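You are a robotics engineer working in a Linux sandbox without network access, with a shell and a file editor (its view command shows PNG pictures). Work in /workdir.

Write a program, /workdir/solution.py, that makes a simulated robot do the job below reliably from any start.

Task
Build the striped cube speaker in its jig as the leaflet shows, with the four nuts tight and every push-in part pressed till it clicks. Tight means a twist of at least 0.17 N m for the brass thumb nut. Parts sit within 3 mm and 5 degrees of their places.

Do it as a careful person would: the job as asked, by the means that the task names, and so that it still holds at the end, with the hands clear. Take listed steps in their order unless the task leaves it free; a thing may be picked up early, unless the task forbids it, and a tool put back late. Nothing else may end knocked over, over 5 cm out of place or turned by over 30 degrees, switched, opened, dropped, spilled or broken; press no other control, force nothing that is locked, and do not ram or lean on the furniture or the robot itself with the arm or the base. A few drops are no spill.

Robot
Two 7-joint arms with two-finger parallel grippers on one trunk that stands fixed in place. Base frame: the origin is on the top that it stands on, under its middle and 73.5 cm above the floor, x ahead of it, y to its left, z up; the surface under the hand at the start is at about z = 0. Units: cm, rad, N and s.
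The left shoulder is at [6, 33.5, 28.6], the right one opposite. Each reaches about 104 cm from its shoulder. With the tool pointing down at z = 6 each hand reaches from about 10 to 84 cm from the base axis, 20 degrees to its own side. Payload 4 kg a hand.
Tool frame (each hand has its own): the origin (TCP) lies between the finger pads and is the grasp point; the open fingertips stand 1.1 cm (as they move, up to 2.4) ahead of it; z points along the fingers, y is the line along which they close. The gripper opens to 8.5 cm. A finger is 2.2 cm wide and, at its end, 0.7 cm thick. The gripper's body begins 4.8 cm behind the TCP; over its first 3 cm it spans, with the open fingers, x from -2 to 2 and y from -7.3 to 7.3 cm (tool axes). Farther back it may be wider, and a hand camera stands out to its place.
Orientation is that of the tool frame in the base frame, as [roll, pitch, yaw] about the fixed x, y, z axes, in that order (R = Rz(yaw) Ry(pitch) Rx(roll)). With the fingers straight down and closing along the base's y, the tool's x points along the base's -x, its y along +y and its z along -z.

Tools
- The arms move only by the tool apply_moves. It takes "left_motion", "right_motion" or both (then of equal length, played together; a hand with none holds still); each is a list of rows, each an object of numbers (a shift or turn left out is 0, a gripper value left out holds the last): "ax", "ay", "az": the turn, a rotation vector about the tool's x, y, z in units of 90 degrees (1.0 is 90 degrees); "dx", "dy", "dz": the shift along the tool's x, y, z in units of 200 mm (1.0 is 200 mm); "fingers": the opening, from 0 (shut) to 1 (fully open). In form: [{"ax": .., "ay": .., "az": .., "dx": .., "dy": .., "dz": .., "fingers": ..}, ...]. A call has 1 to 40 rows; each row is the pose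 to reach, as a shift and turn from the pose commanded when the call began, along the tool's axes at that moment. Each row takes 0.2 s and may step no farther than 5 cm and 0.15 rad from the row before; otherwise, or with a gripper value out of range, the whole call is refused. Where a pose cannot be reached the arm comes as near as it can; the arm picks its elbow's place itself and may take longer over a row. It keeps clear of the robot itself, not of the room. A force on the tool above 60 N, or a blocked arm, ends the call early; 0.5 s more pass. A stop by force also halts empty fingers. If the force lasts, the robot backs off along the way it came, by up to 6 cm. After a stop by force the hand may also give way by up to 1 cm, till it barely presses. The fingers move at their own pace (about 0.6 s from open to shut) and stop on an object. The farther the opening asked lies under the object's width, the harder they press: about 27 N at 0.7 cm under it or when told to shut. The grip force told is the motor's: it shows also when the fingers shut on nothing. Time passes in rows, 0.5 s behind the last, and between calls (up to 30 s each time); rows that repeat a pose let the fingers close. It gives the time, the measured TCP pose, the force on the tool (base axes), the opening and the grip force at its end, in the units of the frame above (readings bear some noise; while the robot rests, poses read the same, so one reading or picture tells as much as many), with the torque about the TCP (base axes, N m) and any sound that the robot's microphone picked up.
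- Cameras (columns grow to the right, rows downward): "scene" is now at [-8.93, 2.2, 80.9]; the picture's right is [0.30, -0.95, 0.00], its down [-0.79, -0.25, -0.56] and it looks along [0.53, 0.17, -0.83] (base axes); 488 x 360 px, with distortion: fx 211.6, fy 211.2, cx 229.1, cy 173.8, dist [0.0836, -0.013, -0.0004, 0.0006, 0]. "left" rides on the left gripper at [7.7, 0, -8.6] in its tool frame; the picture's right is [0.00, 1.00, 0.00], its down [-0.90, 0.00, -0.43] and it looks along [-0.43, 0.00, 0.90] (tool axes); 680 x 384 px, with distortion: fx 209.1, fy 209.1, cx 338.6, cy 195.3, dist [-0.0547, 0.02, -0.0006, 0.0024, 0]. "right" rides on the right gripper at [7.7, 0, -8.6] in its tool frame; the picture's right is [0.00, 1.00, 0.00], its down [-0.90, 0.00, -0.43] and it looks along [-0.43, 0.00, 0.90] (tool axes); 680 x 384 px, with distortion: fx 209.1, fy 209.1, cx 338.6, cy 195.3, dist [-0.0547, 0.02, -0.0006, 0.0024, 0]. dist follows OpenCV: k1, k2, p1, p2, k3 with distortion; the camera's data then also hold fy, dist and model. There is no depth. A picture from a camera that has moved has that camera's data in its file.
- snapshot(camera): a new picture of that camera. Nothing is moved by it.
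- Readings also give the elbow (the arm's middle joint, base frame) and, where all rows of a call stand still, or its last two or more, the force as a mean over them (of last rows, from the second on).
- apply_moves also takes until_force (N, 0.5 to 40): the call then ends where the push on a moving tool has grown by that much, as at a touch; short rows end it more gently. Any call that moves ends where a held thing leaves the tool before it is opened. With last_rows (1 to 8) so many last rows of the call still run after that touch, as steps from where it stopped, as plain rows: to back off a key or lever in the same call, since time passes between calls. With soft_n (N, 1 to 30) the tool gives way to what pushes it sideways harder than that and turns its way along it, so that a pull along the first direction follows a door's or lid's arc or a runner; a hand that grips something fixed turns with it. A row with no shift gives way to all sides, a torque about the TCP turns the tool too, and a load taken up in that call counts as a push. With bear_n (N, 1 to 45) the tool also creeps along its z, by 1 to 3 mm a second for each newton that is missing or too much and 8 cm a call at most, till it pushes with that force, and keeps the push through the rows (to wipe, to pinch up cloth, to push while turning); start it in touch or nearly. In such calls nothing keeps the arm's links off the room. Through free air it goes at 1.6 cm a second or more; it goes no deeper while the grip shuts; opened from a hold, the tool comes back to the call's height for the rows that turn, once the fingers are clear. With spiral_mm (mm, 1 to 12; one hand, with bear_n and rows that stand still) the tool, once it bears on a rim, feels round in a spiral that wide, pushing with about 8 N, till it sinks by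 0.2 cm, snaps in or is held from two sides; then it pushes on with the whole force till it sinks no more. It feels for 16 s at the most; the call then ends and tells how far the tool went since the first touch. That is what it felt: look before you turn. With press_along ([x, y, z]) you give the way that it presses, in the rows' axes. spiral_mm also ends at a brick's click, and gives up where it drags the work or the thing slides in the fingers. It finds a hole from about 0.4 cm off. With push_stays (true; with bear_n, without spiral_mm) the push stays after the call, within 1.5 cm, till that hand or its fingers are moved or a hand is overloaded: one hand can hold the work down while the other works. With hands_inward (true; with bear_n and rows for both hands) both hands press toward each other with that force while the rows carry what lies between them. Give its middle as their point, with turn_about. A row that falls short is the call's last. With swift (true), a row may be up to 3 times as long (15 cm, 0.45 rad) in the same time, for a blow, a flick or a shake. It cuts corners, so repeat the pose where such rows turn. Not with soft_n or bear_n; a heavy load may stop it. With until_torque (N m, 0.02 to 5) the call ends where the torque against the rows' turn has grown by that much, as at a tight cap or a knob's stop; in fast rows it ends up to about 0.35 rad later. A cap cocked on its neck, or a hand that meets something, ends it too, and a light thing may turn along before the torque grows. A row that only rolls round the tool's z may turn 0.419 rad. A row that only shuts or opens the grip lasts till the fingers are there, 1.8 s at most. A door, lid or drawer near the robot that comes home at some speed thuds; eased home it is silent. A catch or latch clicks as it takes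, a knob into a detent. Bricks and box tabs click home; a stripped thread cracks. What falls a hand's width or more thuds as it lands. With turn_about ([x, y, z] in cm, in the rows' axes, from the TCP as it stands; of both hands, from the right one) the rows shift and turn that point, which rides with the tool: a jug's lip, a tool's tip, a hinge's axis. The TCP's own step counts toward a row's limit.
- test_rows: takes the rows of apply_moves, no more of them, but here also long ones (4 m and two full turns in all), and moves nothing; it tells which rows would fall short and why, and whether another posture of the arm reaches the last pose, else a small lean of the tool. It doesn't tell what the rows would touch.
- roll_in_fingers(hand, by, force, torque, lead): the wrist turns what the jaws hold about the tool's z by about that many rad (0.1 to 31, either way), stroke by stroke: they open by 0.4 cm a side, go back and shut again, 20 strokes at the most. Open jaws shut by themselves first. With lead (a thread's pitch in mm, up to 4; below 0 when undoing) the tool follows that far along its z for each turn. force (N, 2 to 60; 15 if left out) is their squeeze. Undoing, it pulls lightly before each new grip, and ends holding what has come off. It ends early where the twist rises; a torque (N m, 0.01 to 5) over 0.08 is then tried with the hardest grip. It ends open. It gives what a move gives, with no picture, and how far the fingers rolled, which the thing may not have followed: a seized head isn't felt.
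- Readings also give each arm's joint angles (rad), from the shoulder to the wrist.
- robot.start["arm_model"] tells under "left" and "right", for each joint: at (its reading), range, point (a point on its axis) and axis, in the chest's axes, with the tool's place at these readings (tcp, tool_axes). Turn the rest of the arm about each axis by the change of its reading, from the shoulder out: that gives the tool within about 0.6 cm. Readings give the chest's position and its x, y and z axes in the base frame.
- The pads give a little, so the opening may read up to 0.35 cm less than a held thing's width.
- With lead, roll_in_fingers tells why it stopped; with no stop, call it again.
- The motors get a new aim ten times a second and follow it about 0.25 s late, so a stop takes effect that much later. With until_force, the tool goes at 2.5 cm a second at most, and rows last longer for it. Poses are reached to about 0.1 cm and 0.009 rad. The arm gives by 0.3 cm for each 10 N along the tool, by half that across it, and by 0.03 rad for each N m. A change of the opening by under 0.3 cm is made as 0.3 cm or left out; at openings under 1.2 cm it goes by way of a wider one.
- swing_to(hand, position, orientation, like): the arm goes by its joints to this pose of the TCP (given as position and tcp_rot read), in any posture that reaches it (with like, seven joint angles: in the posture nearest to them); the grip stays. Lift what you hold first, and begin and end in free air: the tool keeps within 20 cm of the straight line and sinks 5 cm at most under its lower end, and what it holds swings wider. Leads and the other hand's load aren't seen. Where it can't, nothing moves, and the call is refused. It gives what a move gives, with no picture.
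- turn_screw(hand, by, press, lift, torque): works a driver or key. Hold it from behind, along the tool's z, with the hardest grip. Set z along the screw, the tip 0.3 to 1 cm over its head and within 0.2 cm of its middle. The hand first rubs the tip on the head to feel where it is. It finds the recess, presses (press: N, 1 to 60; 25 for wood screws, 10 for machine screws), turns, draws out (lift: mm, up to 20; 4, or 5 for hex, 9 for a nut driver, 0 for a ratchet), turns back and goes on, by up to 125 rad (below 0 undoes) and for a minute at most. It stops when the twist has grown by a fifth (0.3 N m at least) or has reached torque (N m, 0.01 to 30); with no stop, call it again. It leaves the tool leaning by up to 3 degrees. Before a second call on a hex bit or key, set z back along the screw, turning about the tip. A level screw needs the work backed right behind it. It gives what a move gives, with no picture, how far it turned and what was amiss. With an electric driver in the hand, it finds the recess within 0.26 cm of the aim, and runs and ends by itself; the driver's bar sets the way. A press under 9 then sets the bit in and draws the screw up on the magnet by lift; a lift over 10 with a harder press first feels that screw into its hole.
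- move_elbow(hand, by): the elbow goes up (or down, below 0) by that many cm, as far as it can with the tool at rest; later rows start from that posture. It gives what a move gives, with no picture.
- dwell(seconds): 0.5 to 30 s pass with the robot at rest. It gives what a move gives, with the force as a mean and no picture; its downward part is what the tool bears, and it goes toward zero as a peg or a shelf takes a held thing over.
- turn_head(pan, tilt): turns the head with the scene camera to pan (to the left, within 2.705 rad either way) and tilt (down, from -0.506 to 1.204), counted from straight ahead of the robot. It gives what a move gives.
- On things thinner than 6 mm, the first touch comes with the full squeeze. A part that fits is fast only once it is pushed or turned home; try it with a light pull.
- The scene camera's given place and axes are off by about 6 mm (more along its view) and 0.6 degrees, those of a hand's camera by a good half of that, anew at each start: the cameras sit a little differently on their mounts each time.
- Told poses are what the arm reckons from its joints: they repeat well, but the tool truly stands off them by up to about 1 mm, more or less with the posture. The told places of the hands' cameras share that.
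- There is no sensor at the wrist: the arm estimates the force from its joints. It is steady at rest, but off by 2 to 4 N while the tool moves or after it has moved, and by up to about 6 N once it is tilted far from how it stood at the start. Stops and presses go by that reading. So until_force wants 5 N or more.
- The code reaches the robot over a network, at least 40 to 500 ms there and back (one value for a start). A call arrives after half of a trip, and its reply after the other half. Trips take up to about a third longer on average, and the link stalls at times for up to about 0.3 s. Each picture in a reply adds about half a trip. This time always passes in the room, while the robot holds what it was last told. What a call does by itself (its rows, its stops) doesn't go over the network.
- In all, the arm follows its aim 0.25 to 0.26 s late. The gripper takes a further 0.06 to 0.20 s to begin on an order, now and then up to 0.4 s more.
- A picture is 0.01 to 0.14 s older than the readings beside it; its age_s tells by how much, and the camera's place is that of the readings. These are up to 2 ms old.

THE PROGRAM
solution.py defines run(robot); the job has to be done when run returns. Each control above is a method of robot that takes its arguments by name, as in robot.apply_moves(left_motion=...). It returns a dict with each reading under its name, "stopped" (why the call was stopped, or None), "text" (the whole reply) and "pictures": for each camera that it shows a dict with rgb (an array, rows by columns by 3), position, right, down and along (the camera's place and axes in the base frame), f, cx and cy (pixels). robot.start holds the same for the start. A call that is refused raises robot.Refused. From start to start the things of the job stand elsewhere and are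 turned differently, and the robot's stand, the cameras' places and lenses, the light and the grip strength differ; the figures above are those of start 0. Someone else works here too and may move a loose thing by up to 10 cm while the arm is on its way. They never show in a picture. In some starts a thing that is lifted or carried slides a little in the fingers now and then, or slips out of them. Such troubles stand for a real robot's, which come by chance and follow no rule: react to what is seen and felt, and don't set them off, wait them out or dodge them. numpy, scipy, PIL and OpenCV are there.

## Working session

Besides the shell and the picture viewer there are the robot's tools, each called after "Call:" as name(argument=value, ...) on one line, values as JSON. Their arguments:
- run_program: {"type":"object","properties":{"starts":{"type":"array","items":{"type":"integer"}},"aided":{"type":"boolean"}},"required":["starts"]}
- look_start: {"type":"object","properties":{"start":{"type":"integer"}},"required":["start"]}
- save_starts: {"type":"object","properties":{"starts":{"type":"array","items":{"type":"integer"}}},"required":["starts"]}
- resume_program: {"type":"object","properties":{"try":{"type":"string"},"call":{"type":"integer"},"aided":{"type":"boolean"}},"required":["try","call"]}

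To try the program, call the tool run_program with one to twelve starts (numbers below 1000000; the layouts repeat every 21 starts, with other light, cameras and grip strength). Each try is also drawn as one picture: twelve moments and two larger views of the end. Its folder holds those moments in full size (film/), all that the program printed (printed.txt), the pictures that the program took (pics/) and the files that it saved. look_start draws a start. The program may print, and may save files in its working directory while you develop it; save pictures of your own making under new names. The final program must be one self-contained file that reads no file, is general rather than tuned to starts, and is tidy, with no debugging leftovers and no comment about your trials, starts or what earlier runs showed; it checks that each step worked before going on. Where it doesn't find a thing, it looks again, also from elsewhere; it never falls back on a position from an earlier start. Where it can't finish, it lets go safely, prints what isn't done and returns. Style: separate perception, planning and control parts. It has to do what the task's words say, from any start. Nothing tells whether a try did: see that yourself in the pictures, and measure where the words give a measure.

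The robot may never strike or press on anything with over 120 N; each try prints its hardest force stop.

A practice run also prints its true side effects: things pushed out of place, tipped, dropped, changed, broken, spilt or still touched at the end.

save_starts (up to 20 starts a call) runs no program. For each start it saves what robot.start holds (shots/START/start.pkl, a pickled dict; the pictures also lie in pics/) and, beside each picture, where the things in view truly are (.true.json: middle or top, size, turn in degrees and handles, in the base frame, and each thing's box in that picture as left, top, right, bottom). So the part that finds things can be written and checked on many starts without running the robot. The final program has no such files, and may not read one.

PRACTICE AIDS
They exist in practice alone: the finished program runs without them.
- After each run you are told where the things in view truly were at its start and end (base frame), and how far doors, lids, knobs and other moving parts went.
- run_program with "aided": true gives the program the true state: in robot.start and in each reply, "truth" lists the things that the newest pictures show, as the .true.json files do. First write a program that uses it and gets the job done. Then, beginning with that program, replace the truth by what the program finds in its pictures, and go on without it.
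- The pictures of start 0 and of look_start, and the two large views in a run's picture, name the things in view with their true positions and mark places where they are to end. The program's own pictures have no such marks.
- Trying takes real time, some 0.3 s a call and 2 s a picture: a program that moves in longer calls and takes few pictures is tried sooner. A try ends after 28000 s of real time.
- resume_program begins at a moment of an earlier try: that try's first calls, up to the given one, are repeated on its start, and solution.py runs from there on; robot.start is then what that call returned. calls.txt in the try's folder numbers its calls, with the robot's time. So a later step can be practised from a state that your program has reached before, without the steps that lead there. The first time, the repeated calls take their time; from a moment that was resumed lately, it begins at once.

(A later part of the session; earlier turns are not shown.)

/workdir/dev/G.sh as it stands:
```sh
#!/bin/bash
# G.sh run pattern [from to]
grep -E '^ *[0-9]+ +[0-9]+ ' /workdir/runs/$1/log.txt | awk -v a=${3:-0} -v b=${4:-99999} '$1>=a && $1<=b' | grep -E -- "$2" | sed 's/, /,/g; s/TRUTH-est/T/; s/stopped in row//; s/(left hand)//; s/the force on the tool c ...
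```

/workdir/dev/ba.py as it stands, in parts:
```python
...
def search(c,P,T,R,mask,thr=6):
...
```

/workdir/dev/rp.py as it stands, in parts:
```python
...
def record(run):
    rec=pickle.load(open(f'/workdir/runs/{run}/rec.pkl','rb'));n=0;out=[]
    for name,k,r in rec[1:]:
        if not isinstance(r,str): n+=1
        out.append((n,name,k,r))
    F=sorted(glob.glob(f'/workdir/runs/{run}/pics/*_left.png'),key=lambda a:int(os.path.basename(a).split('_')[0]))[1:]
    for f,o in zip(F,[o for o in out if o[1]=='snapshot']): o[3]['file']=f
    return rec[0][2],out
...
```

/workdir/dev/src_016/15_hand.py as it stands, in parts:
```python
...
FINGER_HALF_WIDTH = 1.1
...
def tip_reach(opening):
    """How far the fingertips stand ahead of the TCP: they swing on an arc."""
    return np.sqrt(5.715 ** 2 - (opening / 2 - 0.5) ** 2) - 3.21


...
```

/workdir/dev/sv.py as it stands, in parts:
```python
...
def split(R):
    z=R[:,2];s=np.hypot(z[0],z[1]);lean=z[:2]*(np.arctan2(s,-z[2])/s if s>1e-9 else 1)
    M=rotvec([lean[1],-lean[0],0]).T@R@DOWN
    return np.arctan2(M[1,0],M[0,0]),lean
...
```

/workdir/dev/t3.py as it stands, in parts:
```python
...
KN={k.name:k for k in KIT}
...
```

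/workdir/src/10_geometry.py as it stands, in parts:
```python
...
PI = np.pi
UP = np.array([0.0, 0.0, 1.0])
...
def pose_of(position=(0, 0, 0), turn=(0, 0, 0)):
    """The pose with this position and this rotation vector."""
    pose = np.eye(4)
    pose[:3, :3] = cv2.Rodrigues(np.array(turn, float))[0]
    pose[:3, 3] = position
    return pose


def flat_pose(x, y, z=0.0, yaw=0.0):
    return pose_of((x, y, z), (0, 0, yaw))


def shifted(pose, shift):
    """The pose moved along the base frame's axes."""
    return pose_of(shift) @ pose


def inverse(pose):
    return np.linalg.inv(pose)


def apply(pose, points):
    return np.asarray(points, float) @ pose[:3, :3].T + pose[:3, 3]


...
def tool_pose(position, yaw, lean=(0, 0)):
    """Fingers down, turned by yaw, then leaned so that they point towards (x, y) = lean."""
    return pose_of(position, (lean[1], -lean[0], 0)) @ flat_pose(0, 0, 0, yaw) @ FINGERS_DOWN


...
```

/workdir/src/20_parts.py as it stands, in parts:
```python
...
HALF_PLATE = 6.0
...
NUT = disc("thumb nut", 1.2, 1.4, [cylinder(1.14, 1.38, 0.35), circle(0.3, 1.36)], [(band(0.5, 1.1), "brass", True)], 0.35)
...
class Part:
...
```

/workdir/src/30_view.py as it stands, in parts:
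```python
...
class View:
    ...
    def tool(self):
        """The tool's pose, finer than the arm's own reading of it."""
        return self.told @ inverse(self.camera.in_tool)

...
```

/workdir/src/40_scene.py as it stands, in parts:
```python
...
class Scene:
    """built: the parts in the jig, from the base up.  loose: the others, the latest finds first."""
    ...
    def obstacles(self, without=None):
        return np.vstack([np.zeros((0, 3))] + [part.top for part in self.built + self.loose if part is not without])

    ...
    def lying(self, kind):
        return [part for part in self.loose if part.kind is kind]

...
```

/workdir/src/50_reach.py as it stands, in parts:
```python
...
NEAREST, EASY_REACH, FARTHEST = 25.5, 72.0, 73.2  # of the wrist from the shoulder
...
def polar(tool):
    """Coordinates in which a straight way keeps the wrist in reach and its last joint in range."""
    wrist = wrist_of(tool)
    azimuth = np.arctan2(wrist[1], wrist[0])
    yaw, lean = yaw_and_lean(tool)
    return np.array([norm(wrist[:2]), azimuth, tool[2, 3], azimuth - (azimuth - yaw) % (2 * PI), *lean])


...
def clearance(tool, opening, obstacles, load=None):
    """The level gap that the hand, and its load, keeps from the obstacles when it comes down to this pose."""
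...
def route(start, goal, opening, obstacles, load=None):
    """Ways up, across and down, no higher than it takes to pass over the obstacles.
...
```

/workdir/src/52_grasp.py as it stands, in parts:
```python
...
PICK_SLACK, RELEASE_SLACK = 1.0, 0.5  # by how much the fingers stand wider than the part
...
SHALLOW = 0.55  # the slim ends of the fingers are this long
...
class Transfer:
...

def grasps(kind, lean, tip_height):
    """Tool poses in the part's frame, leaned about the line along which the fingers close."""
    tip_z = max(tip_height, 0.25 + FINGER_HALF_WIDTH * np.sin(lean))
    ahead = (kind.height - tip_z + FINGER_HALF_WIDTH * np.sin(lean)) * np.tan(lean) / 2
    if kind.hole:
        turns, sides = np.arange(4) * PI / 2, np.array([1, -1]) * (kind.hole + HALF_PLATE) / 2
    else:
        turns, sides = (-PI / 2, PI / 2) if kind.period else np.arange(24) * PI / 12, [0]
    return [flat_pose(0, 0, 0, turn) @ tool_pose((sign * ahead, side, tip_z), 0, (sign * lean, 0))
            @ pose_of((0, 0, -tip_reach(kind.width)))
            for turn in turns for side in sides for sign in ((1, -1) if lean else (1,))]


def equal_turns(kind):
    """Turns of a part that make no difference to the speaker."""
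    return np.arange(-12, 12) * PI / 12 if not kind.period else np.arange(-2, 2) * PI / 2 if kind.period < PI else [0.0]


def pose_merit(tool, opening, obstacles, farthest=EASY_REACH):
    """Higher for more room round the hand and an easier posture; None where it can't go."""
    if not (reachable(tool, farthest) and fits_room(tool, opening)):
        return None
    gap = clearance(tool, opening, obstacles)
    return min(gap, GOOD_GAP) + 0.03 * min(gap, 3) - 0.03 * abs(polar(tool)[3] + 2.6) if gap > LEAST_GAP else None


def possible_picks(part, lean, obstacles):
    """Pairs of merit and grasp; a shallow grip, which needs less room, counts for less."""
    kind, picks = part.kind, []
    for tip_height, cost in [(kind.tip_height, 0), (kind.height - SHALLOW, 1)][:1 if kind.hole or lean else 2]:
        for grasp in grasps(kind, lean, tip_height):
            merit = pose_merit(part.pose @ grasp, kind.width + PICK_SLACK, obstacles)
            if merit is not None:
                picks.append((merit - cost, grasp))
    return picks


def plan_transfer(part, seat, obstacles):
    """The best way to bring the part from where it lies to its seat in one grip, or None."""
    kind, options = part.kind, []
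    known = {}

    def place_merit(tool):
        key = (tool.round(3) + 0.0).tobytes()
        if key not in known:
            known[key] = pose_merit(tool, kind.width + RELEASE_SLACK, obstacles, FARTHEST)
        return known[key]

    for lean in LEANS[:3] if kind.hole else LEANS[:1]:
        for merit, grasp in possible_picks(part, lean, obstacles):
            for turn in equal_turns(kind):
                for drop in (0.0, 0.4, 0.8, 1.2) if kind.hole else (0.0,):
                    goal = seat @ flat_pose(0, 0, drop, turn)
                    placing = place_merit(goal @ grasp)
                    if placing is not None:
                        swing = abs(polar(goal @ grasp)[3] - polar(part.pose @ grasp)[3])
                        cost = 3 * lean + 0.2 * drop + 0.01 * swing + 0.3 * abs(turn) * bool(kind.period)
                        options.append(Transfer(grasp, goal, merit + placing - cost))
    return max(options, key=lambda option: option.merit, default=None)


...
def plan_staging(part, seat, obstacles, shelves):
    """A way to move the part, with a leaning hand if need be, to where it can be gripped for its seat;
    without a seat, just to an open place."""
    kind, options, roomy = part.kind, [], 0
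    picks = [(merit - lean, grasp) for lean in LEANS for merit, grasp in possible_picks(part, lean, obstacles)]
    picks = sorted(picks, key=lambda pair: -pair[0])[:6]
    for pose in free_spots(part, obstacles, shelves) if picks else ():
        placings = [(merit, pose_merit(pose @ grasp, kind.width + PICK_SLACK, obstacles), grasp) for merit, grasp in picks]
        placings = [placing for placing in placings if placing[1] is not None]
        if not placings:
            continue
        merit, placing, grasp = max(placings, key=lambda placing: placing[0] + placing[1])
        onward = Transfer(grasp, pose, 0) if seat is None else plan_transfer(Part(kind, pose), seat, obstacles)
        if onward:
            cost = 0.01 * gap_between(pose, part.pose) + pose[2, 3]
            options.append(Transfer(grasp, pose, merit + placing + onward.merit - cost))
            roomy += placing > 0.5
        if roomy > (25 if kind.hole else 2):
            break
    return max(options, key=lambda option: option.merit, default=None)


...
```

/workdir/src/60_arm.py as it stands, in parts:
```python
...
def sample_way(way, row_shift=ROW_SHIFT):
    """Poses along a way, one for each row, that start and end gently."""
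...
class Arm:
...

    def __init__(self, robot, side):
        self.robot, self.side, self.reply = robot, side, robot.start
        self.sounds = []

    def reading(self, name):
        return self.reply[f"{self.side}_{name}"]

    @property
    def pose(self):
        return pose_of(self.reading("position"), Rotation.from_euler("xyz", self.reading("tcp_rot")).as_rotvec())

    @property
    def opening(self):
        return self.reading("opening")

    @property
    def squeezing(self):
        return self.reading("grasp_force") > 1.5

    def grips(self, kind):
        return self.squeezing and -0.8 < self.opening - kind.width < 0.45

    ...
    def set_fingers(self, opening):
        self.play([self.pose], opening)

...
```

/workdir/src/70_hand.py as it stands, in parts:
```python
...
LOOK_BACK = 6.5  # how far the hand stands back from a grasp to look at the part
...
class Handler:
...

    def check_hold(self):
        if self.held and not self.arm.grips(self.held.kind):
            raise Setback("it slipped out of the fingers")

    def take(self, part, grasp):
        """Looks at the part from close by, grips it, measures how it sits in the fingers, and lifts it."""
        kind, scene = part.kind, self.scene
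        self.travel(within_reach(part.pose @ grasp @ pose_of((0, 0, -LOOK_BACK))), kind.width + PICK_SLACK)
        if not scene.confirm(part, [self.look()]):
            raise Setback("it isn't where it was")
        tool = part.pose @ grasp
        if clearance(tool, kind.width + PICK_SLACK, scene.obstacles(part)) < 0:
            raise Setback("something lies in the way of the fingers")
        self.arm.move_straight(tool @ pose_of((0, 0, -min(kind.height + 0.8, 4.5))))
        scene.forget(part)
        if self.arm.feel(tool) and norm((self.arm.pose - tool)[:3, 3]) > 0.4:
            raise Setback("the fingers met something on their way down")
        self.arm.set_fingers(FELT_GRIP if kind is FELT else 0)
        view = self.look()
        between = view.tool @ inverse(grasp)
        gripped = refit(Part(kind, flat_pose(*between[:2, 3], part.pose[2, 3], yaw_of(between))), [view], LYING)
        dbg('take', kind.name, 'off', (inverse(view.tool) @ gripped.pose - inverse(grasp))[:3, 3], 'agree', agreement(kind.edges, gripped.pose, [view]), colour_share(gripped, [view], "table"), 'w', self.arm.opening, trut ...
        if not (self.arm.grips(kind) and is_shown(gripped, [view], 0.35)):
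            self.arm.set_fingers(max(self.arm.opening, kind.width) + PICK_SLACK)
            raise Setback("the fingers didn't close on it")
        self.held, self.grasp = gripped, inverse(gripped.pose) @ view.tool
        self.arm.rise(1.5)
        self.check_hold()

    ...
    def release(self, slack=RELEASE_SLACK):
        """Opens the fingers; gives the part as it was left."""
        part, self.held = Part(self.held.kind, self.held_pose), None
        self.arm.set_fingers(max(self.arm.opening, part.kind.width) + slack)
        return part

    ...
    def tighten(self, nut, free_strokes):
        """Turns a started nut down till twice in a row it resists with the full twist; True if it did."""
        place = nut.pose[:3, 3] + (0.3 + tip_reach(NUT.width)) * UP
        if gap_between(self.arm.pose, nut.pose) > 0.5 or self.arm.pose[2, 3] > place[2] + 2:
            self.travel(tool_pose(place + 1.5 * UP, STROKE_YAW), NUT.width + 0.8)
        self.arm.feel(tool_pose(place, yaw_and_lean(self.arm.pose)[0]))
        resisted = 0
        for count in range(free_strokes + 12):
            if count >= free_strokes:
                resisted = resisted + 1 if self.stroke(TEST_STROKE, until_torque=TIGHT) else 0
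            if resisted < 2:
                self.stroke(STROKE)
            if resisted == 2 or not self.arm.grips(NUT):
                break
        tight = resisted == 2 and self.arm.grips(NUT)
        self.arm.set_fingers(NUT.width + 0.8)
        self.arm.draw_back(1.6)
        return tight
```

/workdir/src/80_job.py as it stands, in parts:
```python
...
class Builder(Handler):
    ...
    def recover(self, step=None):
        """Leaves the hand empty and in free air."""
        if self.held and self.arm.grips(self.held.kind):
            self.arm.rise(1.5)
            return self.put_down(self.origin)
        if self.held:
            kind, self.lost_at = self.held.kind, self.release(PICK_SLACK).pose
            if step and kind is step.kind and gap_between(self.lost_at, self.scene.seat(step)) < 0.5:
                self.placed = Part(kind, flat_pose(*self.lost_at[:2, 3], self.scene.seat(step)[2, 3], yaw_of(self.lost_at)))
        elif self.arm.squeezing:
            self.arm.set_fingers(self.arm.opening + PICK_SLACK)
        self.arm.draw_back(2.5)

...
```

```bash
cd /workdir; python - <<'E'
def sub(f,a,b,n=1):
    s=open('src/'+f).read();assert s.count(a)>=1,(f,a);open('src/'+f,'w').write(s.replace(a,b) if n==0 else s.replace(a,b,n))
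s=open('src/52_grasp.py').read()
a=s.index('def grasps(');b=s.index('def equal_turns')
s=s[:a]+'''def grasps(kind, lean, tip_height, lengthwise=False):
    """Tool poses in the part's frame, leaned about the line along which the fingers close."""
    tip_z = max(tip_height, 0.25 + FINGER_HALF_WIDTH * np.sin(lean))
    ahead = (kind.height - tip_z + FINGER_HALF_WIDTH * np.sin(lean)) * np.tan(lean) / 2
    if kind.hole:
        turns, sides = np.arange(4) * PI / 2, np.array([1, -1]) * (kind.hole + HALF_PLATE) / 2
    elif kind.period:
        turns, sides = (0, PI) if lengthwise else (-PI / 2, PI / 2), [0]
    else:
        turns, sides = np.arange(24) * PI / 12, [0]
    tips = [flat_pose(0, 0, 0, turn) @ tool_pose((sign * ahead, side, tip_z), 0, (sign * lean, 0))
            for turn in turns for side in sides for sign in ((1, -1) if lean else (1,))]
    return [tip @ pose_of((0, 0, -tip_reach(grip_width(kind, tip)))) for tip in tips]


def grip_width(kind, grasp):
    """How wide the part is between the fingers."""
    return 2 * kind.half[1] if kind.period == PI and abs(grasp[1, 1]) > 0.7 else kind.width


'''+s[b:]
a=s.index('    """Pairs of merit and grasp; a shallow');b=s.index('def plan_transfer')
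s=s[:a]+'''    """Pairs of merit and grasp.  Shallow and lengthwise grips, for parts that are hemmed in, count for less."""
    kind = part.kind
    choices = [(0, grasps(kind, lean, kind.tip_height))]
    if not kind.hole and not lean:
        choices.append((1, grasps(kind, 0, kind.height - SHALLOW)))
    if kind.period == PI and lean < 0.35:
        choices.append((0.3, grasps(kind, lean, 0, lengthwise=True)))
    merits = [(pose_merit(part.pose @ grasp, grip_width(kind, grasp) + PICK_SLACK, obstacles), cost, grasp)
              for cost, choice in choices for grasp in choice]
    return [(merit - cost, grasp) for merit, cost, grasp in merits if merit is not None]


'''+s[b:]
open('src/52_grasp.py','w').write(s)
sub('52_grasp.py','''    def place_merit(tool):
        key = (tool.round(3) + 0.0).tobytes()
        if key not in known:
            known[key] = pose_merit(tool, kind.width + RELEASE_SLACK, obstacles, FARTHEST)
''','''    def place_merit(tool, width):
        key = (tool.round(3) + 0.0).tobytes()
        if key not in known:
            known[key] = pose_merit(tool, width + RELEASE_SLACK, obstacles, FARTHEST)
''')
sub('52_grasp.py','placing = place_merit(goal @ grasp)','placing = place_merit(goal @ grasp, grip_width(kind, grasp))')
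sub('52_grasp.py','''        placings = [(merit, pose_merit(pose @ grasp, kind.width + PICK_SLACK, obstacles), grasp) for merit, grasp in picks]
''','''        placings = [(merit, pose_merit(pose @ grasp, grip_width(kind, grasp) + PICK_SLACK, obstacles), grasp)
                    for merit, grasp in picks]
''')
sub('60_arm.py','''    def grips(self, kind):
        return self.squeezing and -0.8 < self.opening - kind.width < 0.45''','''    def grips(self, width):
        return self.squeezing and -0.8 < self.opening - width < 0.45''')
sub('70_hand.py','''    def check_hold(self):
        if self.held and not self.arm.grips(self.held.kind):''','''    @property
    def held_width(self):
        return grip_width(self.held.kind, self.grasp)

    def check_hold(self):
        if self.held and not self.arm.grips(self.held_width):''')
sub('70_hand.py','kind, scene = part.kind, self.scene\n','kind, scene, width = part.kind, self.scene, grip_width(part.kind, grasp)\n')
sub('70_hand.py','-LOOK_BACK))), kind.width + PICK_SLACK)','-LOOK_BACK))), width + PICK_SLACK)')
sub('70_hand.py','clearance(tool, kind.width + PICK_SLACK,','clearance(tool, width + PICK_SLACK,')
sub('70_hand.py','self.arm.grips(kind) and','self.arm.grips(width) and')
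sub('70_hand.py','max(self.arm.opening, kind.width) + PICK_SLACK','max(self.arm.opening, width) + PICK_SLACK')
sub('70_hand.py','''        part, self.held = Part(self.held.kind, self.held_pose), None
        self.arm.set_fingers(max(self.arm.opening, part.kind.width) + slack)''','''        part, width, self.held = Part(self.held.kind, self.held_pose), self.held_width, None
        self.arm.set_fingers(max(self.arm.opening, width) + slack)''')
sub('70_hand.py','self.arm.grips(NUT)','self.arm.grips(NUT.width)',0)
sub('80_job.py','self.arm.grips(self.held.kind)','self.arm.grips(self.held_width)')
E
./build.sh; cd dev; (timeout 550 python p2.py 100 60 > /tmp/a1 2>&1 &  timeout 550 python p2.py 40 60 > /tmp/a2 2>&1; wait); cat /tmp/a1 /tmp/a2 | cut -c1-200; cat > q9.py <<'E'
from t3 import *
m,P=pickle.load(open('det12.pkl','rb'));P=[Part(KN[n],p) for n,p in P];S=Scene();S.built=P[:1];S.loose=P[1:]
p=S.lying(NUT)[0];ob=S.obstacles(p);t=plan_transfer(p,flat_pose(61.5,16.6,13.5),ob)
load=apply(inverse(t.grasp),np.vstack([NUT.outline,NUT.outline+1.4*UP]));t0=time.time()
W=route(shifted(p.pose@t.grasp,1.5*UP),t.goal@t.grasp,2.4,ob,load);print(time.time()-t0)
for w in W: print(w(0)[:3,3],w(1)[:3,3],polar(w(1))[3:],len(sample_way(w)))
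E
python q9.py
```

```text
1699 lines
0 [moved walnut ring [102.  12.]] walnut ring FAIL 2s
fails 1 of 60
8 [moved thumb nut [28. 31.]] grill merit -0.2 2s
8 [moved walnut ring [101.  13.]] grill merit -0.2 2s
fails 0 of 60
0.16927266120910645
[38.82 35.62  4.31] [38.82 35.62  5.31] [-1.83 -0.   -0.  ] 1
[38.82 35.62  5.31] [54.94 24.77  5.31] [-2.36 -0.   -0.  ] 7
[54.94 24.77  5.31] [54.94 24.77 17.81] [-2.36 -0.   -0.  ] 5
[54.94 24.77 17.81] [61.5  16.6  17.81] [-2.62  0.    0.  ] 4
[61.5  16.6  17.81] [61.5  16.6  16.31] [-2.62  0.    0.  ] 1
```

Call:
run_program(starts=[28,38,23,25,27,29], aided=true)

```text
start 28: the program ran to its end; ended at 1422 s after 691 calls; force stops 0; side effects: none; picture: runs/017_start28/film.png
truly, at the start (base frame, cm): felt damper middle [29.9, 26.9, 2.0], turned 172.0 degrees; birch ring middle [91.9, 27.7, 1.0], turned -166.0 degrees; walnut ring middle [74.2, 26.5, 1.0], turned 178.0 degrees; birch ring middle [73.8, 10.8, 1.0], turned -175.0 degrees; walnut ring middle [93.5, 10.9, 1.0], turned 180.0 degrees; birch driver board middle [40.1, 10.9, 0.8], turned -177.0 degrees; white cone driver middle [63.4, 24.1, 1.8], turned 174.0 degrees; walnut front plate middle [20.8, 10.7, 1.0], turned -171.0 degrees; battery pack middle [42.6, 21.2, 1.1], turned -177.0 degrees; amplifier module middle [38.6, 22.5, 1.1], turned -174.0 degrees; port tube middle [34.1, 28.1, 2.4], turned 176.0 degrees; brass thumb nut middle [45.0, 30.2, 0.7], turned -179.0 degrees; brass thumb nut middle [48.4, 36.3, 0.7], turned 174.0 degrees; brass thumb nut middle [32.9, 32.3, 0.7], turned 158.0 degrees; brass thumb nut middle [26.8, 34.9, 0.7], turned -167.0 degrees; copper dome tweeter middle [18.9, 26.3, 0.9], turned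 164.0 degrees
truly, at the end (base frame, cm): birch ring middle [56.9, 11.9, 6.3], turned 180.0 degrees; walnut ring middle [56.9, 12.0, 4.4], turned 180.0 degrees; birch ring middle [56.9, 11.9, 2.5], turned 180.0 degrees; walnut ring middle [56.9, 11.9, 8.2], turned 180.0 degrees; birch driver board middle [57.0, 12.0, 10.0], turned 179.0 degrees; walnut front plate middle [57.0, 12.0, 11.8], turned 179.0 degrees; brass thumb nut middle [61.6, 16.6, 12.7], turned 30.0 degrees; brass thumb nut middle [52.4, 16.6, 12.7], turned -144.0 degrees; brass thumb nut middle [52.4, 7.4, 12.7], turned -96.0 degrees; brass thumb nut middle [61.6, 7.4, 12.7], turned 146.0 degrees; copper dome tweeter middle [56.9, 7.5, 12.5], turned 149.0 degrees; aluminium knob middle [52.4, 12.0, 12.8], turned -146.0 degrees; aluminium knob middle [61.6, 11.9, 12.8], turned -138.0 degrees; power button middle [57.0, 16.6, 12.6], turned 170.0 degrees; round grille middle [57.0, 12.0, 12.3], turned 86.0 degrees; walnut speaker back middle [57.0, 12.0, 6.4], turned 180.0 degrees

start 38: the program ran to its end; ended at 1586 s after 761 calls; force stops 0; side effects: none; picture: runs/017_start38/film.png
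truly, at the start (base frame, cm): felt damper middle [36.6, 23.1, 2.0], turned -178.0 degrees; birch ring middle [102.4, 28.8, 1.0], turned 171.0 degrees; walnut ring middle [83.9, 28.1, 1.0], turned -174.0 degrees; birch ring middle [84.7, 8.7, 1.0], turned -174.0 degrees; walnut ring middle [100.3, 13.7, 1.0], turned 172.0 degrees; birch driver board middle [53.2, 12.1, 0.8], turned -179.0 degrees; white cone driver middle [72.1, 24.2, 1.8], turned -176.0 degrees; walnut front plate middle [28.0, 13.9, 1.0], turned -179.0 degrees; battery pack middle [65.9, 33.5, 1.1], turned 163.0 degrees; amplifier module middle [46.9, 22.1, 1.1], turned -168.0 degrees; port tube middle [48.7, 29.7, 2.4], turned -166.0 degrees; brass thumb nut middle [53.4, 25.7, 0.7], turned -162.0 degrees; brass thumb nut middle [39.7, 17.9, 0.7], turned 151.0 degrees; brass thumb nut middle [48.1, 35.8, 0.7], turned -148.0 degrees; brass thumb nut middle [44.4, 30.8, 0.7], turned 175.0 degrees; copper dome tweeter middle [38.3, 29.0, 0.9], turned 170.0 degrees
truly, at the end (base frame, cm): birch ring middle [67.0, 11.9, 6.3], turned 180.0 degrees; walnut ring middle [67.0, 11.9, 4.4], turned -90.0 degrees; birch ring middle [67.0, 11.9, 2.5], turned 180.0 degrees; walnut ring middle [67.0, 11.9, 8.2], turned 180.0 degrees; birch driver board middle [67.0, 12.0, 10.0], turned 180.0 degrees; walnut front plate middle [67.0, 12.0, 11.8], turned 180.0 degrees; brass thumb nut middle [62.4, 7.4, 12.7], turned -83.0 degrees; brass thumb nut middle [71.7, 16.6, 12.7], turned -134.0 degrees; brass thumb nut middle [71.6, 7.4, 12.7], turned -80.0 degrees; brass thumb nut middle [62.5, 16.6, 12.7], turned 1.0 degrees; copper dome tweeter middle [67.0, 7.5, 12.5], turned 155.0 degrees; aluminium knob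 middle [62.4, 12.1, 12.8], turned 179.0 degrees; aluminium knob middle [71.6, 12.0, 12.8], turned -156.0 degrees; power button middle [67.0, 16.6, 12.6], turned 169.0 degrees; round grille middle [67.0, 12.0, 12.3], turned 165.0 degrees; leaflet middle [35.6, -8.7, 13.3], turned 176.0 degrees

start 23: the program ran to its end; ended at 950 s after 430 calls; force stops 0; side effects: none; picture: runs/017_start23/film.png
truly, at the start (base frame, cm): felt damper middle [26.1, 25.2, 2.0], turned 178.0 degrees; birch ring middle [92.1, 26.8, 1.0], turned 176.0 degrees; walnut ring middle [75.6, 28.5, 1.0], turned 152.0 degrees; birch ring middle [74.0, 10.9, 1.0], turned -178.0 degrees; walnut ring middle [95.7, 11.7, 1.0], turned 178.0 degrees; birch driver board middle [38.2, 12.5, 0.8], turned -171.0 degrees; white cone driver middle [61.3, 26.8, 1.8], turned -154.0 degrees; walnut front plate middle [18.3, 12.0, 1.0], turned 175.0 degrees; battery pack middle [45.2, 25.4, 1.1], turned 163.0 degrees; amplifier module middle [36.5, 23.6, 1.1], turned 175.0 degrees; port tube middle [30.3, 23.8, 2.4], turned 174.0 degrees; brass thumb nut middle [47.8, 33.8, 0.7], turned 175.0 degrees; brass thumb nut middle [40.6, 32.7, 0.7], turned 156.0 degrees; brass thumb nut middle [35.3, 33.2, 0.7], turned 179.0 degrees; brass thumb nut middle [28.1, 32.3, 0.7], turned -177.0 degrees; copper dome tweeter middle [21.6, 25.9, 0.9], turned 164.0 degrees
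truly, at the end (base frame, cm): felt damper middle [57.0, 14.3, 3.6], turned 149.0 degrees; birch ring middle [56.9, 12.0, 6.4], turned -180.0 degrees; walnut ring middle [56.9, 12.0, 4.5], turned -180.0 degrees; birch ring middle [56.9, 12.0, 2.6], turned 180.0 degrees; walnut ring middle [57.2, 12.6, 13.8], turned -174.0 degrees; birch driver board middle [38.2, 12.5, 0.8], turned -171.0 degrees; white cone driver middle [61.3, 26.8, 1.8], turned -154.0 degrees; walnut front plate middle [18.3, 12.0, 1.0], turned 175.0 degrees; port tube middle [56.9, 9.4, 3.4], turned 145.0 degrees; brass thumb nut middle [47.8, 33.8, 0.7], turned 175.0 degrees; brass thumb nut middle [40.6, 32.7, 0.7], turned 156.0 degrees; brass thumb nut middle [35.3, 33.2, 0.7], turned 179.0 degrees; brass thumb nut middle [28.1, 32.3, 0.7], turned -177.0 degrees; copper dome tweeter middle [21.6, 25.9, 0.9], turned 164.0 degrees; aluminium knob middle [23.6, 32.6, 0.8], turned 164.0 degrees; aluminium knob middle [10.8, 21.4, 0.8], turned -171.0 degrees
Stopped at the walnut ring: it wasn't found.
Not done: walnut ring, driver board, cone driver, front plate, thumb nut, thumb nut, thumb nut, thumb nut, button, knob, knob, tweeter, grille

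start 25: the program ran to its end; ended at 1457 s after 690 calls; force stops 0; side effects: none; picture: runs/017_start25/film.png
truly, at the start (base frame, cm): felt damper middle [37.6, 34.5, 2.0], turned 160.0 degrees; birch ring middle [91.9, 26.7, 1.0], turned -170.0 degrees; walnut ring middle [75.6, 30.2, 1.0], turned -179.0 degrees; birch ring middle [73.7, 9.6, 1.0], turned -169.0 degrees; walnut ring middle [94.7, 10.5, 1.0], turned 174.0 degrees; birch driver board middle [39.1, 10.3, 0.8], turned -170.0 degrees; white cone driver middle [61.9, 25.0, 1.8], turned 155.0 degrees; walnut front plate middle [22.7, 12.3, 1.0], turned -179.0 degrees; battery pack middle [42.8, 23.2, 1.1], turned 163.0 degrees; amplifier module middle [37.9, 23.2, 1.1], turned 176.0 degrees; port tube middle [33.2, 20.3, 2.4], turned 165.0 degrees; brass thumb nut middle [44.4, 34.2, 0.7], turned 172.0 degrees; brass thumb nut middle [41.2, 29.0, 0.7], turned -163.0 degrees; brass thumb nut middle [33.6, 28.7, 0.7], turned -169.0 degrees; brass thumb nut middle [29.3, 36.0, 0.7], turned -162.0 degrees; copper dome tweeter middle [24.6, 36.7, 0.9], turned -177.0 degrees
truly, at the end (base frame, cm): birch ring middle [57.1, 11.9, 6.3], turned -180.0 degrees; walnut ring middle [57.0, 11.9, 4.4], turned -180.0 degrees; birch ring middle [57.0, 11.9, 2.5], turned -90.0 degrees; walnut ring middle [57.1, 11.9, 8.2], turned -180.0 degrees; birch driver board middle [57.0, 12.0, 10.0], turned -180.0 degrees; walnut front plate middle [57.0, 12.0, 11.8], turned 180.0 degrees; brass thumb nut middle [61.6, 16.6, 12.7], turned -116.0 degrees; brass thumb nut middle [52.4, 16.6, 12.7], turned -140.0 degrees; brass thumb nut middle [52.4, 7.4, 12.7], turned -85.0 degrees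; brass thumb nut middle [61.6, 7.4, 12.7], turned -95.0 degrees; copper dome tweeter middle [57.0, 7.5, 12.5], turned 169.0 degrees; aluminium knob middle [52.4, 12.0, 12.8], turned -163.0 degrees; aluminium knob middle [61.6, 12.0, 12.8], turned 159.0 degrees; power button middle [57.0, 16.6, 12.6], turned -143.0 degrees; round grille middle [57.0, 12.0, 12.3], turned 174.0 degrees; walnut speaker back middle [57.0, 12.0, 6.4], turned -180.0 degrees

start 27: the program ran to its end; ended at 1435 s after 730 calls; force stops 0; side effects: none; picture: runs/017_start27/film.png
truly, at the start (base frame, cm): felt damper middle [27.1, 25.3, 2.0], turned 176.0 degrees; birch ring middle [91.3, 30.7, 1.0], turned -176.0 degrees; walnut ring middle [75.5, 29.4, 1.0], turned 170.0 degrees; birch ring middle [73.7, 12.0, 1.0], turned -172.0 degrees; walnut ring middle [90.7, 11.4, 1.0], turned 176.0 degrees; birch driver board middle [40.6, 11.0, 0.8], turned 165.0 degrees; white cone driver middle [62.6, 24.9, 1.8], turned 152.0 degrees; walnut front plate middle [23.0, 12.4, 1.0], turned 168.0 degrees; battery pack middle [44.0, 25.1, 1.1], turned 171.0 degrees; amplifier module middle [39.7, 25.7, 1.1], turned -171.0 degrees; port tube middle [35.4, 24.5, 2.4], turned 172.0 degrees; brass thumb nut middle [44.5, 33.5, 0.7], turned 178.0 degrees; brass thumb nut middle [38.2, 34.9, 0.7], turned -179.0 degrees; brass thumb nut middle [33.2, 29.2, 0.7], turned -156.0 degrees; brass thumb nut middle [27.5, 29.7, 0.7], turned -173.0 degrees; copper dome tweeter middle [21.4, 22.5, 0.9], turned -179.0 degrees
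truly, at the end (base frame, cm): birch ring middle [57.0, 11.9, 6.3], turned 180.0 degrees; walnut ring middle [56.9, 11.9, 4.4], turned 180.0 degrees; birch ring middle [57.0, 11.9, 2.5], turned 180.0 degrees; walnut ring middle [56.9, 11.9, 8.2], turned 180.0 degrees; birch driver board middle [57.0, 12.0, 10.0], turned 179.0 degrees; walnut front plate middle [57.0, 12.0, 11.8], turned 179.0 degrees; brass thumb nut middle [61.6, 16.6, 12.7], turned -175.0 degrees; brass thumb nut middle [52.5, 16.6, 12.7], turned -72.0 degrees; brass thumb nut middle [52.4, 7.4, 12.7], turned -56.0 degrees; brass thumb nut middle [61.6, 7.4, 12.7], turned 151.0 degrees; copper dome tweeter middle [56.9, 7.5, 12.5], turned 166.0 degrees; aluminium knob middle [61.6, 12.0, 12.8], turned -132.0 degrees; aluminium knob middle [52.4, 12.1, 12.8], turned -179.0 degrees; power button middle [57.1, 16.6, 12.6], turned 164.0 degrees; round grille middle [57.0, 12.0, 12.3], turned 164.0 degrees; walnut speaker back middle [57.0, 12.0, 6.4], turned 180.0 degrees

start 29: the program ran to its end; ended at 1303 s after 690 calls; force stops 0; side effects: none; picture: runs/017_start29/film.png
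truly, at the start (base frame, cm): felt damper middle [26.4, 28.1, 2.0], turned 168.0 degrees; birch ring middle [92.7, 25.3, 1.0], turned -172.0 degrees; walnut ring middle [73.0, 26.5, 1.0], turned 159.0 degrees; birch ring middle [74.8, 9.3, 1.0], turned 179.0 degrees; walnut ring middle [95.8, 9.7, 1.0], turned 168.0 degrees; birch driver board middle [40.0, 12.0, 0.8], turned 173.0 degrees; white cone driver middle [60.8, 30.2, 1.8], turned -180.0 degrees; walnut front plate middle [19.1, 12.6, 1.0], turned -160.0 degrees; battery pack middle [43.7, 22.9, 1.1], turned -174.0 degrees; amplifier module middle [38.0, 26.5, 1.1], turned 179.0 degrees; port tube middle [31.0, 24.2, 2.4], turned 167.0 degrees; brass thumb nut middle [45.2, 29.3, 0.7], turned 149.0 degrees; brass thumb nut middle [46.4, 34.1, 0.7], turned -180.0 degrees; brass thumb nut middle [39.9, 32.7, 0.7], turned 172.0 degrees; brass thumb nut middle [33.3, 32.1, 0.7], turned -157.0 degrees; copper dome tweeter middle [20.8, 26.7, 0.9], turned 141.0 degrees
truly, at the end (base frame, cm): birch ring middle [56.9, 11.9, 6.3], turned 180.0 degrees; walnut ring middle [56.9, 12.0, 4.4], turned 180.0 degrees; birch ring middle [56.9, 12.0, 2.5], turned 180.0 degrees; walnut ring middle [56.9, 11.9, 8.2], turned 180.0 degrees; birch driver board middle [57.0, 12.0, 10.0], turned 180.0 degrees; walnut front plate middle [57.0, 12.0, 11.8], turned 180.0 degrees; brass thumb nut middle [61.6, 16.6, 12.7], turned 42.0 degrees; brass thumb nut middle [52.4, 7.5, 12.7], turned -104.0 degrees; brass thumb nut middle [52.4, 16.7, 12.7], turned 152.0 degrees; brass thumb nut middle [61.6, 7.4, 12.7], turned 156.0 degrees; copper dome tweeter middle [57.0, 7.5, 12.5], turned 126.0 degrees; aluminium knob middle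 [52.4, 12.1, 12.8], turned -146.0 degrees; aluminium knob middle [61.6, 12.0, 12.8], turned 164.0 degrees; power button middle [57.0, 16.6, 12.6], turned 136.0 degrees; round grille middle [57.0, 12.0, 12.3], turned 173.0 degrees; walnut speaker back middle [57.0, 12.0, 6.4], turned 180.0 degrees
```

```bash
cd /workdir; for r in runs/017*; do echo $r; W=150 dev/G.sh $(basename $r) 'SETBACK|gone|second|searched|nudged|Traceback|pop' | head -12; done; cat > dev/s2.py <<'E'
import re,sys,glob,os
for d in sorted(sum([glob.glob(f'/workdir/runs/{a}*') for a in sys.argv[1:]],[])):
    o=[];yaw=None;n0=0
    for l in open(d+'/log.txt'):
        m=re.search(r'^ *(\d+) .*(started|stroke) (\S+) (\S+)(?:.*est \[.*, (\S+)\] yaw (\S+))?',l)
        if not m: continue
        n=int(m[1]);y=float(m[6]) if m[6] else None
        if m[2]=='started': o.append(f'\n  h{m[3]}')
        elif n-n0>2 and o[-1][0]!='\n': o.append('\n  again');yaw=None
        if m[2]=='stroke':
            dy=(yaw-y+30)%360-30 if None not in(y,yaw) else -99
            o.append(('.' if dy>140 or dy==-99 else f'({dy:.0f})') if m[3]=='2.700' else f"t{'!' if m[4]=='True' else ''}"+(f'{dy:.0f}' if dy!=-99 else ''))
        yaw=y;n0=n
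    print(os.path.basename(d),' '.join(o).replace('. .','..').replace('. .','..').replace('\n  again','|'))
E
python dev/s2.py 017
```

```text
runs/017_start23
 36 104 SETBACK amplifier the fingers didn't close on it
 42 117 searched amplifier 0 [[36.5,23.5,0.0]]
 223 449 SETBACK walnut ring a move ended 20.4 cm short; 10 : the held thing left the tool
 229 463 searched walnut ring 0 [[78.1,18.7,0.0]]
 237 477 SETBACK walnut ring a move ended 0.8 cm short; 15 : the held thing left the tool
 273 563 searched walnut ring 1 []
 273 563 SETBACK walnut ring it wasn't found
 304 638 searched walnut ring 1 []
 304 638 SETBACK walnut ring it wasn't found
 335 713 searched walnut ring 1 []
 335 713 SETBACK walnut ring it wasn't found
 366 789 searched walnut ring 1 []
runs/017_start25
 269 498 nudged (0,0,0) -0.091
runs/017_start27
 159 285 nudged (0,0,0) 0.215
 196 344 nudged (0,0,0) 0.075
 253 433 nudged (0,0,0) 0.012
 488 1002 SETBACK thumb nut a move ended 27.1 cm short; 7 : the held thing left the tool
 494 1013 searched thumb nut 0 [[40.8,24.1,-0.0]]
runs/017_start28
 184 353 nudged (0,0,0) 0.031
runs/017_start29
runs/017_start38
 126 255 SETBACK birch ring a move ended 0.1 cm short; 3 : the held thing left the tool
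 159 324 searched birch ring 0 [[53.1,12.1,1.6],[102.4,28.9,-0.0]]
 168 342 SETBACK birch ring a move ended 13.8 cm short; 5 : the held thing left the tool
 200 412 searched birch ring 0 [[50.7,12.2,1.6],[102.4,28.9,-0.0]]
017_start23 
017_start25 
  h0.534 ............. t!10 (128) t!1 
  h0.515 ............. t!-1 . t!-1 
  h0.524 (58) (87) (93) (87) (91) (91) (91) (90) (90) (86) (94) (84) (96) t2 . t!-22 . t!-9 
  h0.490 ............. t!0 (18) t!-9 | t! (1) t!-1 | t! (23) t!0 | t . t68 . t!62 (91) t!0 | t! (0) t!0
017_start27 
  h0.510 ............. t!16 (114) t!-19 
  h0.451 ............. t!49 . t!2 
  h0.313 (111) (128) (104) (133) (120) (107) (125) (120) (127) (120) (103) (110) (121) t76 . t!50 . t!6 
  h0.503 ............. t!25 (127) t!-11 | t! (24) t!0 | t! (0) t!0 | t! (14) t!0 | t! (0) t!0
017_start28 
  h0.478 ............. t!26 . t!-27 
  h0.451 ............. t!40 . t!42 
  h0.485 ............ (118) t!-14 (14) t!-5 
  h0.487 ............. t65 (133) t!329 (31) t!-14 | t! (1) t!0 | t! (0) t!0 | t! (24) t!0 | t! (0) t!0
017_start29 
  h0.489 ............. t!42 (78) t!3 
  h0.504 ............. t!10 . t!34 
  h0.483 ............ (12) t!-3 (3) t!-11 
  h0.494 ............. t!-2 (128) t!1 | t! (1) t!0 | t! (1) t!-1 | t! (1) t!-1 | t! (0) t!0
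017_start38 
  h0.488 ............. t!14 . t!1 
  h0.465 ............. t!27 . t!-26 
  h0.479 ............. t!11 (13) t!-10 
  h0.308 ............. t!-4 (62) t!-8 | t! (0) t!0 | t (105) t!0 (1) t!0 | t! (1) t!0 | t! (0) t!0
```

```bash
cd /workdir; dev/G.sh 017_start25 'started' ; N=$(dev/G.sh 017_start25 'started' | sed -n 3p | awk '{print $1}'); Q=1 W=190 dev/G.sh 017_start25 '.' $((N-2)) $((N+12)); Q=1 W=190 dev/G.sh 017_start25 '.' $((N+26)) $((N+42))
```

```text
 287 530 started 0.534 None T [-0.1,0.01,-0.03] yaw 118.0 tilt 0
 341 674 started 0.515 None T [-0.02,0.07,-0.02] yaw 93.0 tilt 0
 396 835 started 0.524 None T [0.0,-0.01,0.07] yaw 114.0 tilt 0
 465 1020 started 0.490 None T [0.0,0.04,0.01] yaw 118.0 tilt 0
 394 813 # apply 5 until_f=6.0 [52.33,7.65,15.66] w 2.350 F [-1.2,1.1,1.7] T 0.210 q [0.64,0.66,0.24,1.44,-0.17,1.07,-2.2] 4 : FORCE
 394 813 lowered thumb nut 0.845 ['']
 395 830 # apply 6 bear_n=8 spiral_=2.5 [52.39,7.58,15.33] w 2.310 F [-3.6,-8.7,8.8] T 0.140 q [0.64,0.65,0.25,1.46,-0.18,1.04,-2.18] 
 395 830 spiral 0.517 None
 396 835 # apply 21 bear_n=6 [52.49,7.47,15.34] w 2.310 F [-2.8,-8.8,5.6] T 0.020 q [0.25,0.7,-0.42,1.44,0.3,1.06,0.14] 
 396 835 started 0.524 None T [0.0,-0.01,0.07] yaw 114.0 tilt 0
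 397 837 # apply 1 [52.47,7.45,15.35] w 3.230 F [-2.1,1.2,0.7] T -0.050 q [0.26,0.7,-0.42,1.44,0.3,1.06,0.13] 
 398 838 # apply 2 until_f=6.0 [52.49,8.13,14.67] w 3.230 F [-4.0,0.8,0.5] T -0.100 q [0.25,0.71,-0.41,1.43,0.3,1.07,0.14] 2 : FORCE
 399 841 # apply 9 [52.63,8.27,14.74] w 3.230 F [-1.5,1.2,2.0] T -0.050 q [1.06,0.88,1.11,1.47,-0.79,1.28,-1.72] 
 400 845 MOVED battery pack [59.5,12.1,2.5] [0.0,0.1,0.3] tilt 3
 400 845 MOVED amplifier module [54.3,12.2,2.5] [-0.1,0.2,0.3] tilt 3
 400 845 # apply 9 [52.87,7.6,15.25] w 2.310 F [3.4,-8.0,5.5] T 0.150 q [-0.0,0.87,-0.97,1.41,0.73,1.22,-0.17] 
 400 845 stroke 2.700 False T [-0.57,0.61,2.01] yaw 56.0 tilt 3
 401 849 # apply 9 [52.57,8.25,14.76] w 3.190 F [-0.4,1.9,2.1] T 0.040 q [1.07,0.89,1.12,1.48,-0.8,1.29,-1.72] 
 402 852 MOVED amplifier module [54.3,12.1,2.4] [0.0,-0.1,-0.1] tilt 3
 402 852 # apply 9 [52.78,7.56,15.24] w 2.350 F [2.8,-8.3,6.0] T 0.120 q [0.0,0.87,-0.96,1.41,0.72,1.22,-0.17] 
 402 852 stroke 2.700 False T [-0.58,0.55,1.92] yaw -31.0 tilt 3
 403 857 # apply 9 [52.62,8.32,14.71] w 3.190 F [-1.3,1.6,1.0] T -0.050 q [1.07,0.88,1.12,1.48,-0.8,1.29,-1.72] 
 404 860 # apply 9 [52.8,7.56,15.21] w 2.310 F [1.6,-8.9,3.9] T -0.040 q [-0.0,0.87,-0.96,1.42,0.72,1.21,-0.17] 
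 404 860 stroke 2.700 False T [-0.61,0.55,1.95] yaw -124.0 tilt 3
 405 864 # apply 9 [52.62,8.27,14.7] w 3.190 F [-0.5,1.8,1.7] T -0.070 q [1.07,0.89,1.13,1.48,-0.81,1.29,-1.72] 
 406 867 MOVED amplifier module [54.4,12.1,2.5] [0.1,-0.1,0.0] tilt 3
 406 867 # apply 9 [52.79,7.62,15.22] w 2.350 F [2.5,-8.4,0.5] T -0.020 q [0.0,0.87,-0.96,1.42,0.72,1.22,-0.18] 
 406 867 stroke 2.700 False T [-0.49,0.59,1.94] yaw 149.0 tilt 3
 407 871 MOVED battery pack [59.7,12.1,2.1] [0.1,0.1,0.0] tilt 0
 407 871 # apply 9 [52.63,8.31,14.73] w 3.190 F [-0.8,1.1,0.5] T 0.000 q [1.07,0.89,1.13,1.48,-0.81,1.29,-1.71] 
 408 875 # apply 9 [52.77,7.56,15.23] w 2.310 F [2.4,-9.0,4.7] T -0.050 q [0.0,0.87,-0.96,1.42,0.72,1.22,-0.18] 
 408 875 stroke 2.700 False T [-0.58,0.55,1.93] yaw 58.0 tilt 3
 422 928 # apply 9 [52.83,7.57,15.18] w 2.350 F [1.4,-8.0,3.9] T -0.040 q [0.0,0.86,-0.95,1.41,0.71,1.22,-0.16] 
 422 928 stroke 2.700 False T [-0.53,0.64,1.78] yaw 152.0 tilt 3
 423 932 # apply 9 [52.68,8.26,14.71] w 3.190 F [-2.3,1.0,-0.1] T -0.010 q [1.07,0.89,1.13,1.48,-0.81,1.29,-1.71] 
 424 936 # apply 9 [52.82,7.57,15.25] w 2.310 F [1.9,-7.7,5.9] T 0.030 q [0.0,0.87,-0.95,1.41,0.72,1.22,-0.16] 
 424 936 stroke 2.700 False T [-0.52,0.64,1.71] yaw 56.0 tilt 3
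 425 940 # apply 9 [52.54,8.28,14.69] w 3.190 F [0.5,1.6,1.0] T 0.100 q [1.07,0.89,1.13,1.47,-0.81,1.3,-1.72] 
 426 942 # apply 5 until_t=0.2 [52.95,7.99,14.7] w 2.310 F [4.5,-4.4,0.1] T 0.240 q [0.63,0.66,0.24,1.45,-0.16,1.03,-1.01] 
 426 942 stroke 1.200 False T [-0.76,-0.49,1.66] yaw 54.0 tilt 1
 427 945 # apply 5 [52.59,8.23,14.74] w 3.190 F [-1.7,1.7,1.0] T -0.090 q [1.07,0.89,1.13,1.47,-0.81,1.29,-1.71] 
 428 948 # apply 9 [52.75,7.51,15.2] w 2.310 F [3.9,-9.1,3.3] T -0.010 q [0.01,0.86,-0.95,1.41,0.72,1.22,-0.17] 
 428 948 stroke 2.700 False T [-0.45,0.6,1.66] yaw -95.0 tilt 3
 429 952 # apply 9 [52.62,8.29,14.69] w 3.230 F [-2.3,1.7,-0.3] T -0.160 q [1.07,0.89,1.13,1.47,-0.81,1.29,-1.71] 
 430 954 # apply 5 until_t=0.2 [52.61,8.19,14.7] w 2.350 F [-1.1,1.6,0.7] T -0.100 q [0.97,0.79,0.87,1.46,-0.61,1.18,-1.49] 3 : the torque grew by the amount asked
 430 954 stroke 1.200 True T [-0.11,-0.7,1.66] yaw -73.0 tilt 0
 431 956 # apply 3 [52.61,8.09,14.72] w 3.230 F [0.4,1.5,-0.1] T 0.120 q [1.08,0.9,1.14,1.47,-0.82,1.31,-1.71] 
 432 959 MOVED battery pack [59.6,12.1,2.4] [0.1,0.0,-0.1] tilt 3
 432 959 # apply 9 [52.77,7.59,15.1] w 2.400 F [0.7,-6.9,5.2] T -0.100 q [0.02,0.86,-0.93,1.41,0.71,1.22,-0.17] 
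 432 959 stroke 2.700 False T [-0.37,0.41,1.66] yaw 138.0 tilt 3
 433 963 # apply 9 [52.61,8.11,14.72] w 3.230 F [-0.5,2.8,0.6] T -0.030 q [1.08,0.9,1.15,1.47,-0.82,1.31,-1.71] 
 434 965 # apply 5 until_t=0.2 [52.45,8.08,14.68] w 2.350 F [-2.0,1.5,1.3] T 0.020 q [1.05,0.86,1.06,1.47,-0.75,1.26,-1.63] 3 : the torque grew by the amount asked
 434 965 stroke 1.200 True T [0.05,-0.59,1.58] yaw 147.0 tilt 0
 435 966 # apply 1 [52.45,8.09,14.69] w 3.230 F [-1.1,1.4,1.2] T 0.020 q [1.05,0.86,1.06,1.47,-0.75,1.27,-1.63] 
 436 967 # apply 3 [52.41,7.98,16.3] w 3.230 F [-1.0,0.7,-0.1] T 0.030 q [1.06,0.84,1.07,1.44,-0.74,1.3,-1.64] 
 437 972 # apply 21 [54.06,11.99,19.79] w 3.230 F [-0.5,1.0,-0.2] T 0.030 q [0.8,0.66,0.68,1.4,-0.42,1.23,-0.1] 
 438 973 # apply 2 [53.96,12.09,19.78] w 3.230 F [-0.3,0.3,0.6] T 0.050 q [0.8,0.66,0.68,1.41,-0.41,1.23,-0.09] 
```

```bash
cd /workdir; Q=1 W=190 dev/G.sh 017_start25 '.' 389 393; cd dev; python - <<'E'
import rp
s,rec=rp.record('017_start25')
for n,name,k,r in rec:
    if n in(394,395,397,398,399) and name!='snapshot':
        print(n,[{a:round(b*20,2) for a,b in row.items() if a in('dx','dy','dz')} for row in k['left_motion'][-1:]],r['left_tcp_rot'],r['stopped']);print('    ',[l[:330] for l in r['text'].split('\n') if not any(l.startswith(a) for a in('left_','right_','chest','head','time'))][:3])
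E
```

```text
 389 804 take thumb nut off [-0.12,0.05,-0.0] agree 0.891 0.000 w 2.350 T [-0.05,0.08,0.0] yaw -168.0 tilt 0
 390 805 # apply 3 [33.71,28.68,4.29] w 2.350 F [-0.4,1.2,0.2] T 0.050 q [0.11,0.5,-0.06,2.39,0.13,0.26,-0.81] 
 391 810 # apply 21 [52.36,7.61,17.99] w 2.350 F [-0.7,2.2,0.8] T 0.070 q [0.64,0.63,0.24,1.4,-0.16,1.13,-2.21] 
 392 811 # apply 2 [52.38,7.62,16.51] w 2.350 F [-1.4,1.0,0.7] T 0.150 q [0.64,0.65,0.24,1.42,-0.17,1.09,-2.2] 
 393 811 hold moved [0.0,0.0,0.0] [0.0,-0.0,-0.0] agree 0.848 0.848 T [-0.13,-0.0,-0.01] yaw -93.0 tilt 0
 393 811 misfit 0.044 0.404 0.003
394 [{'dx': 0.0, 'dy': 0.01, 'dz': 2.0}] [-3.134, 0.0, 1.838] stopped in row 4 (left hand): the force on the tool changed by as much as was asked; the commanded pose now lies on the row's line, as far along as the tool got
     ["left joints allow a turn about the tool's z of: [6.109, -1.396]", "stopped in row 4 (left hand): the force on the tool changed by as much as was asked; the commanded pose now lies on the row's line, as far along as the tool got"]
395 [{'dx': 0.0, 'dy': 0.0, 'dz': 0.0}] [3.138, 0.012, 1.829] None
     ["left joints allow a turn about the tool's z of: [6.109, -1.571]", 'the left tool went since the first touch: [0.03, -0.06, -0.33]']
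397 [{'dx': -0.0, 'dy': 0.0, 'dz': 0.0}] [-3.14, -0.014, -0.869] None
     ["left joints allow a turn about the tool's z of: [3.491, -4.189]"]
398 [{'dx': -0.09, 'dy': 0.02, 'dz': 0.58}] [-3.141, 0.007, -0.866] stopped in row 2 (left hand): the force on the tool changed by as much as was asked; the commanded pose now lies on the row's line, as far along as the tool got
     ["left joints allow a turn about the tool's z of: [3.491, -4.189]", "stopped in row 2 (left hand): the force on the tool changed by as much as was asked; the commanded pose now lies on the row's line, as far along as the tool got"]
399 [{'dx': 0.0, 'dy': 0.0, 'dz': 0.0}] [3.136, -0.01, 1.841] None
     ["left joints allow a turn about the tool's z of: [6.109, -1.571]"]
```

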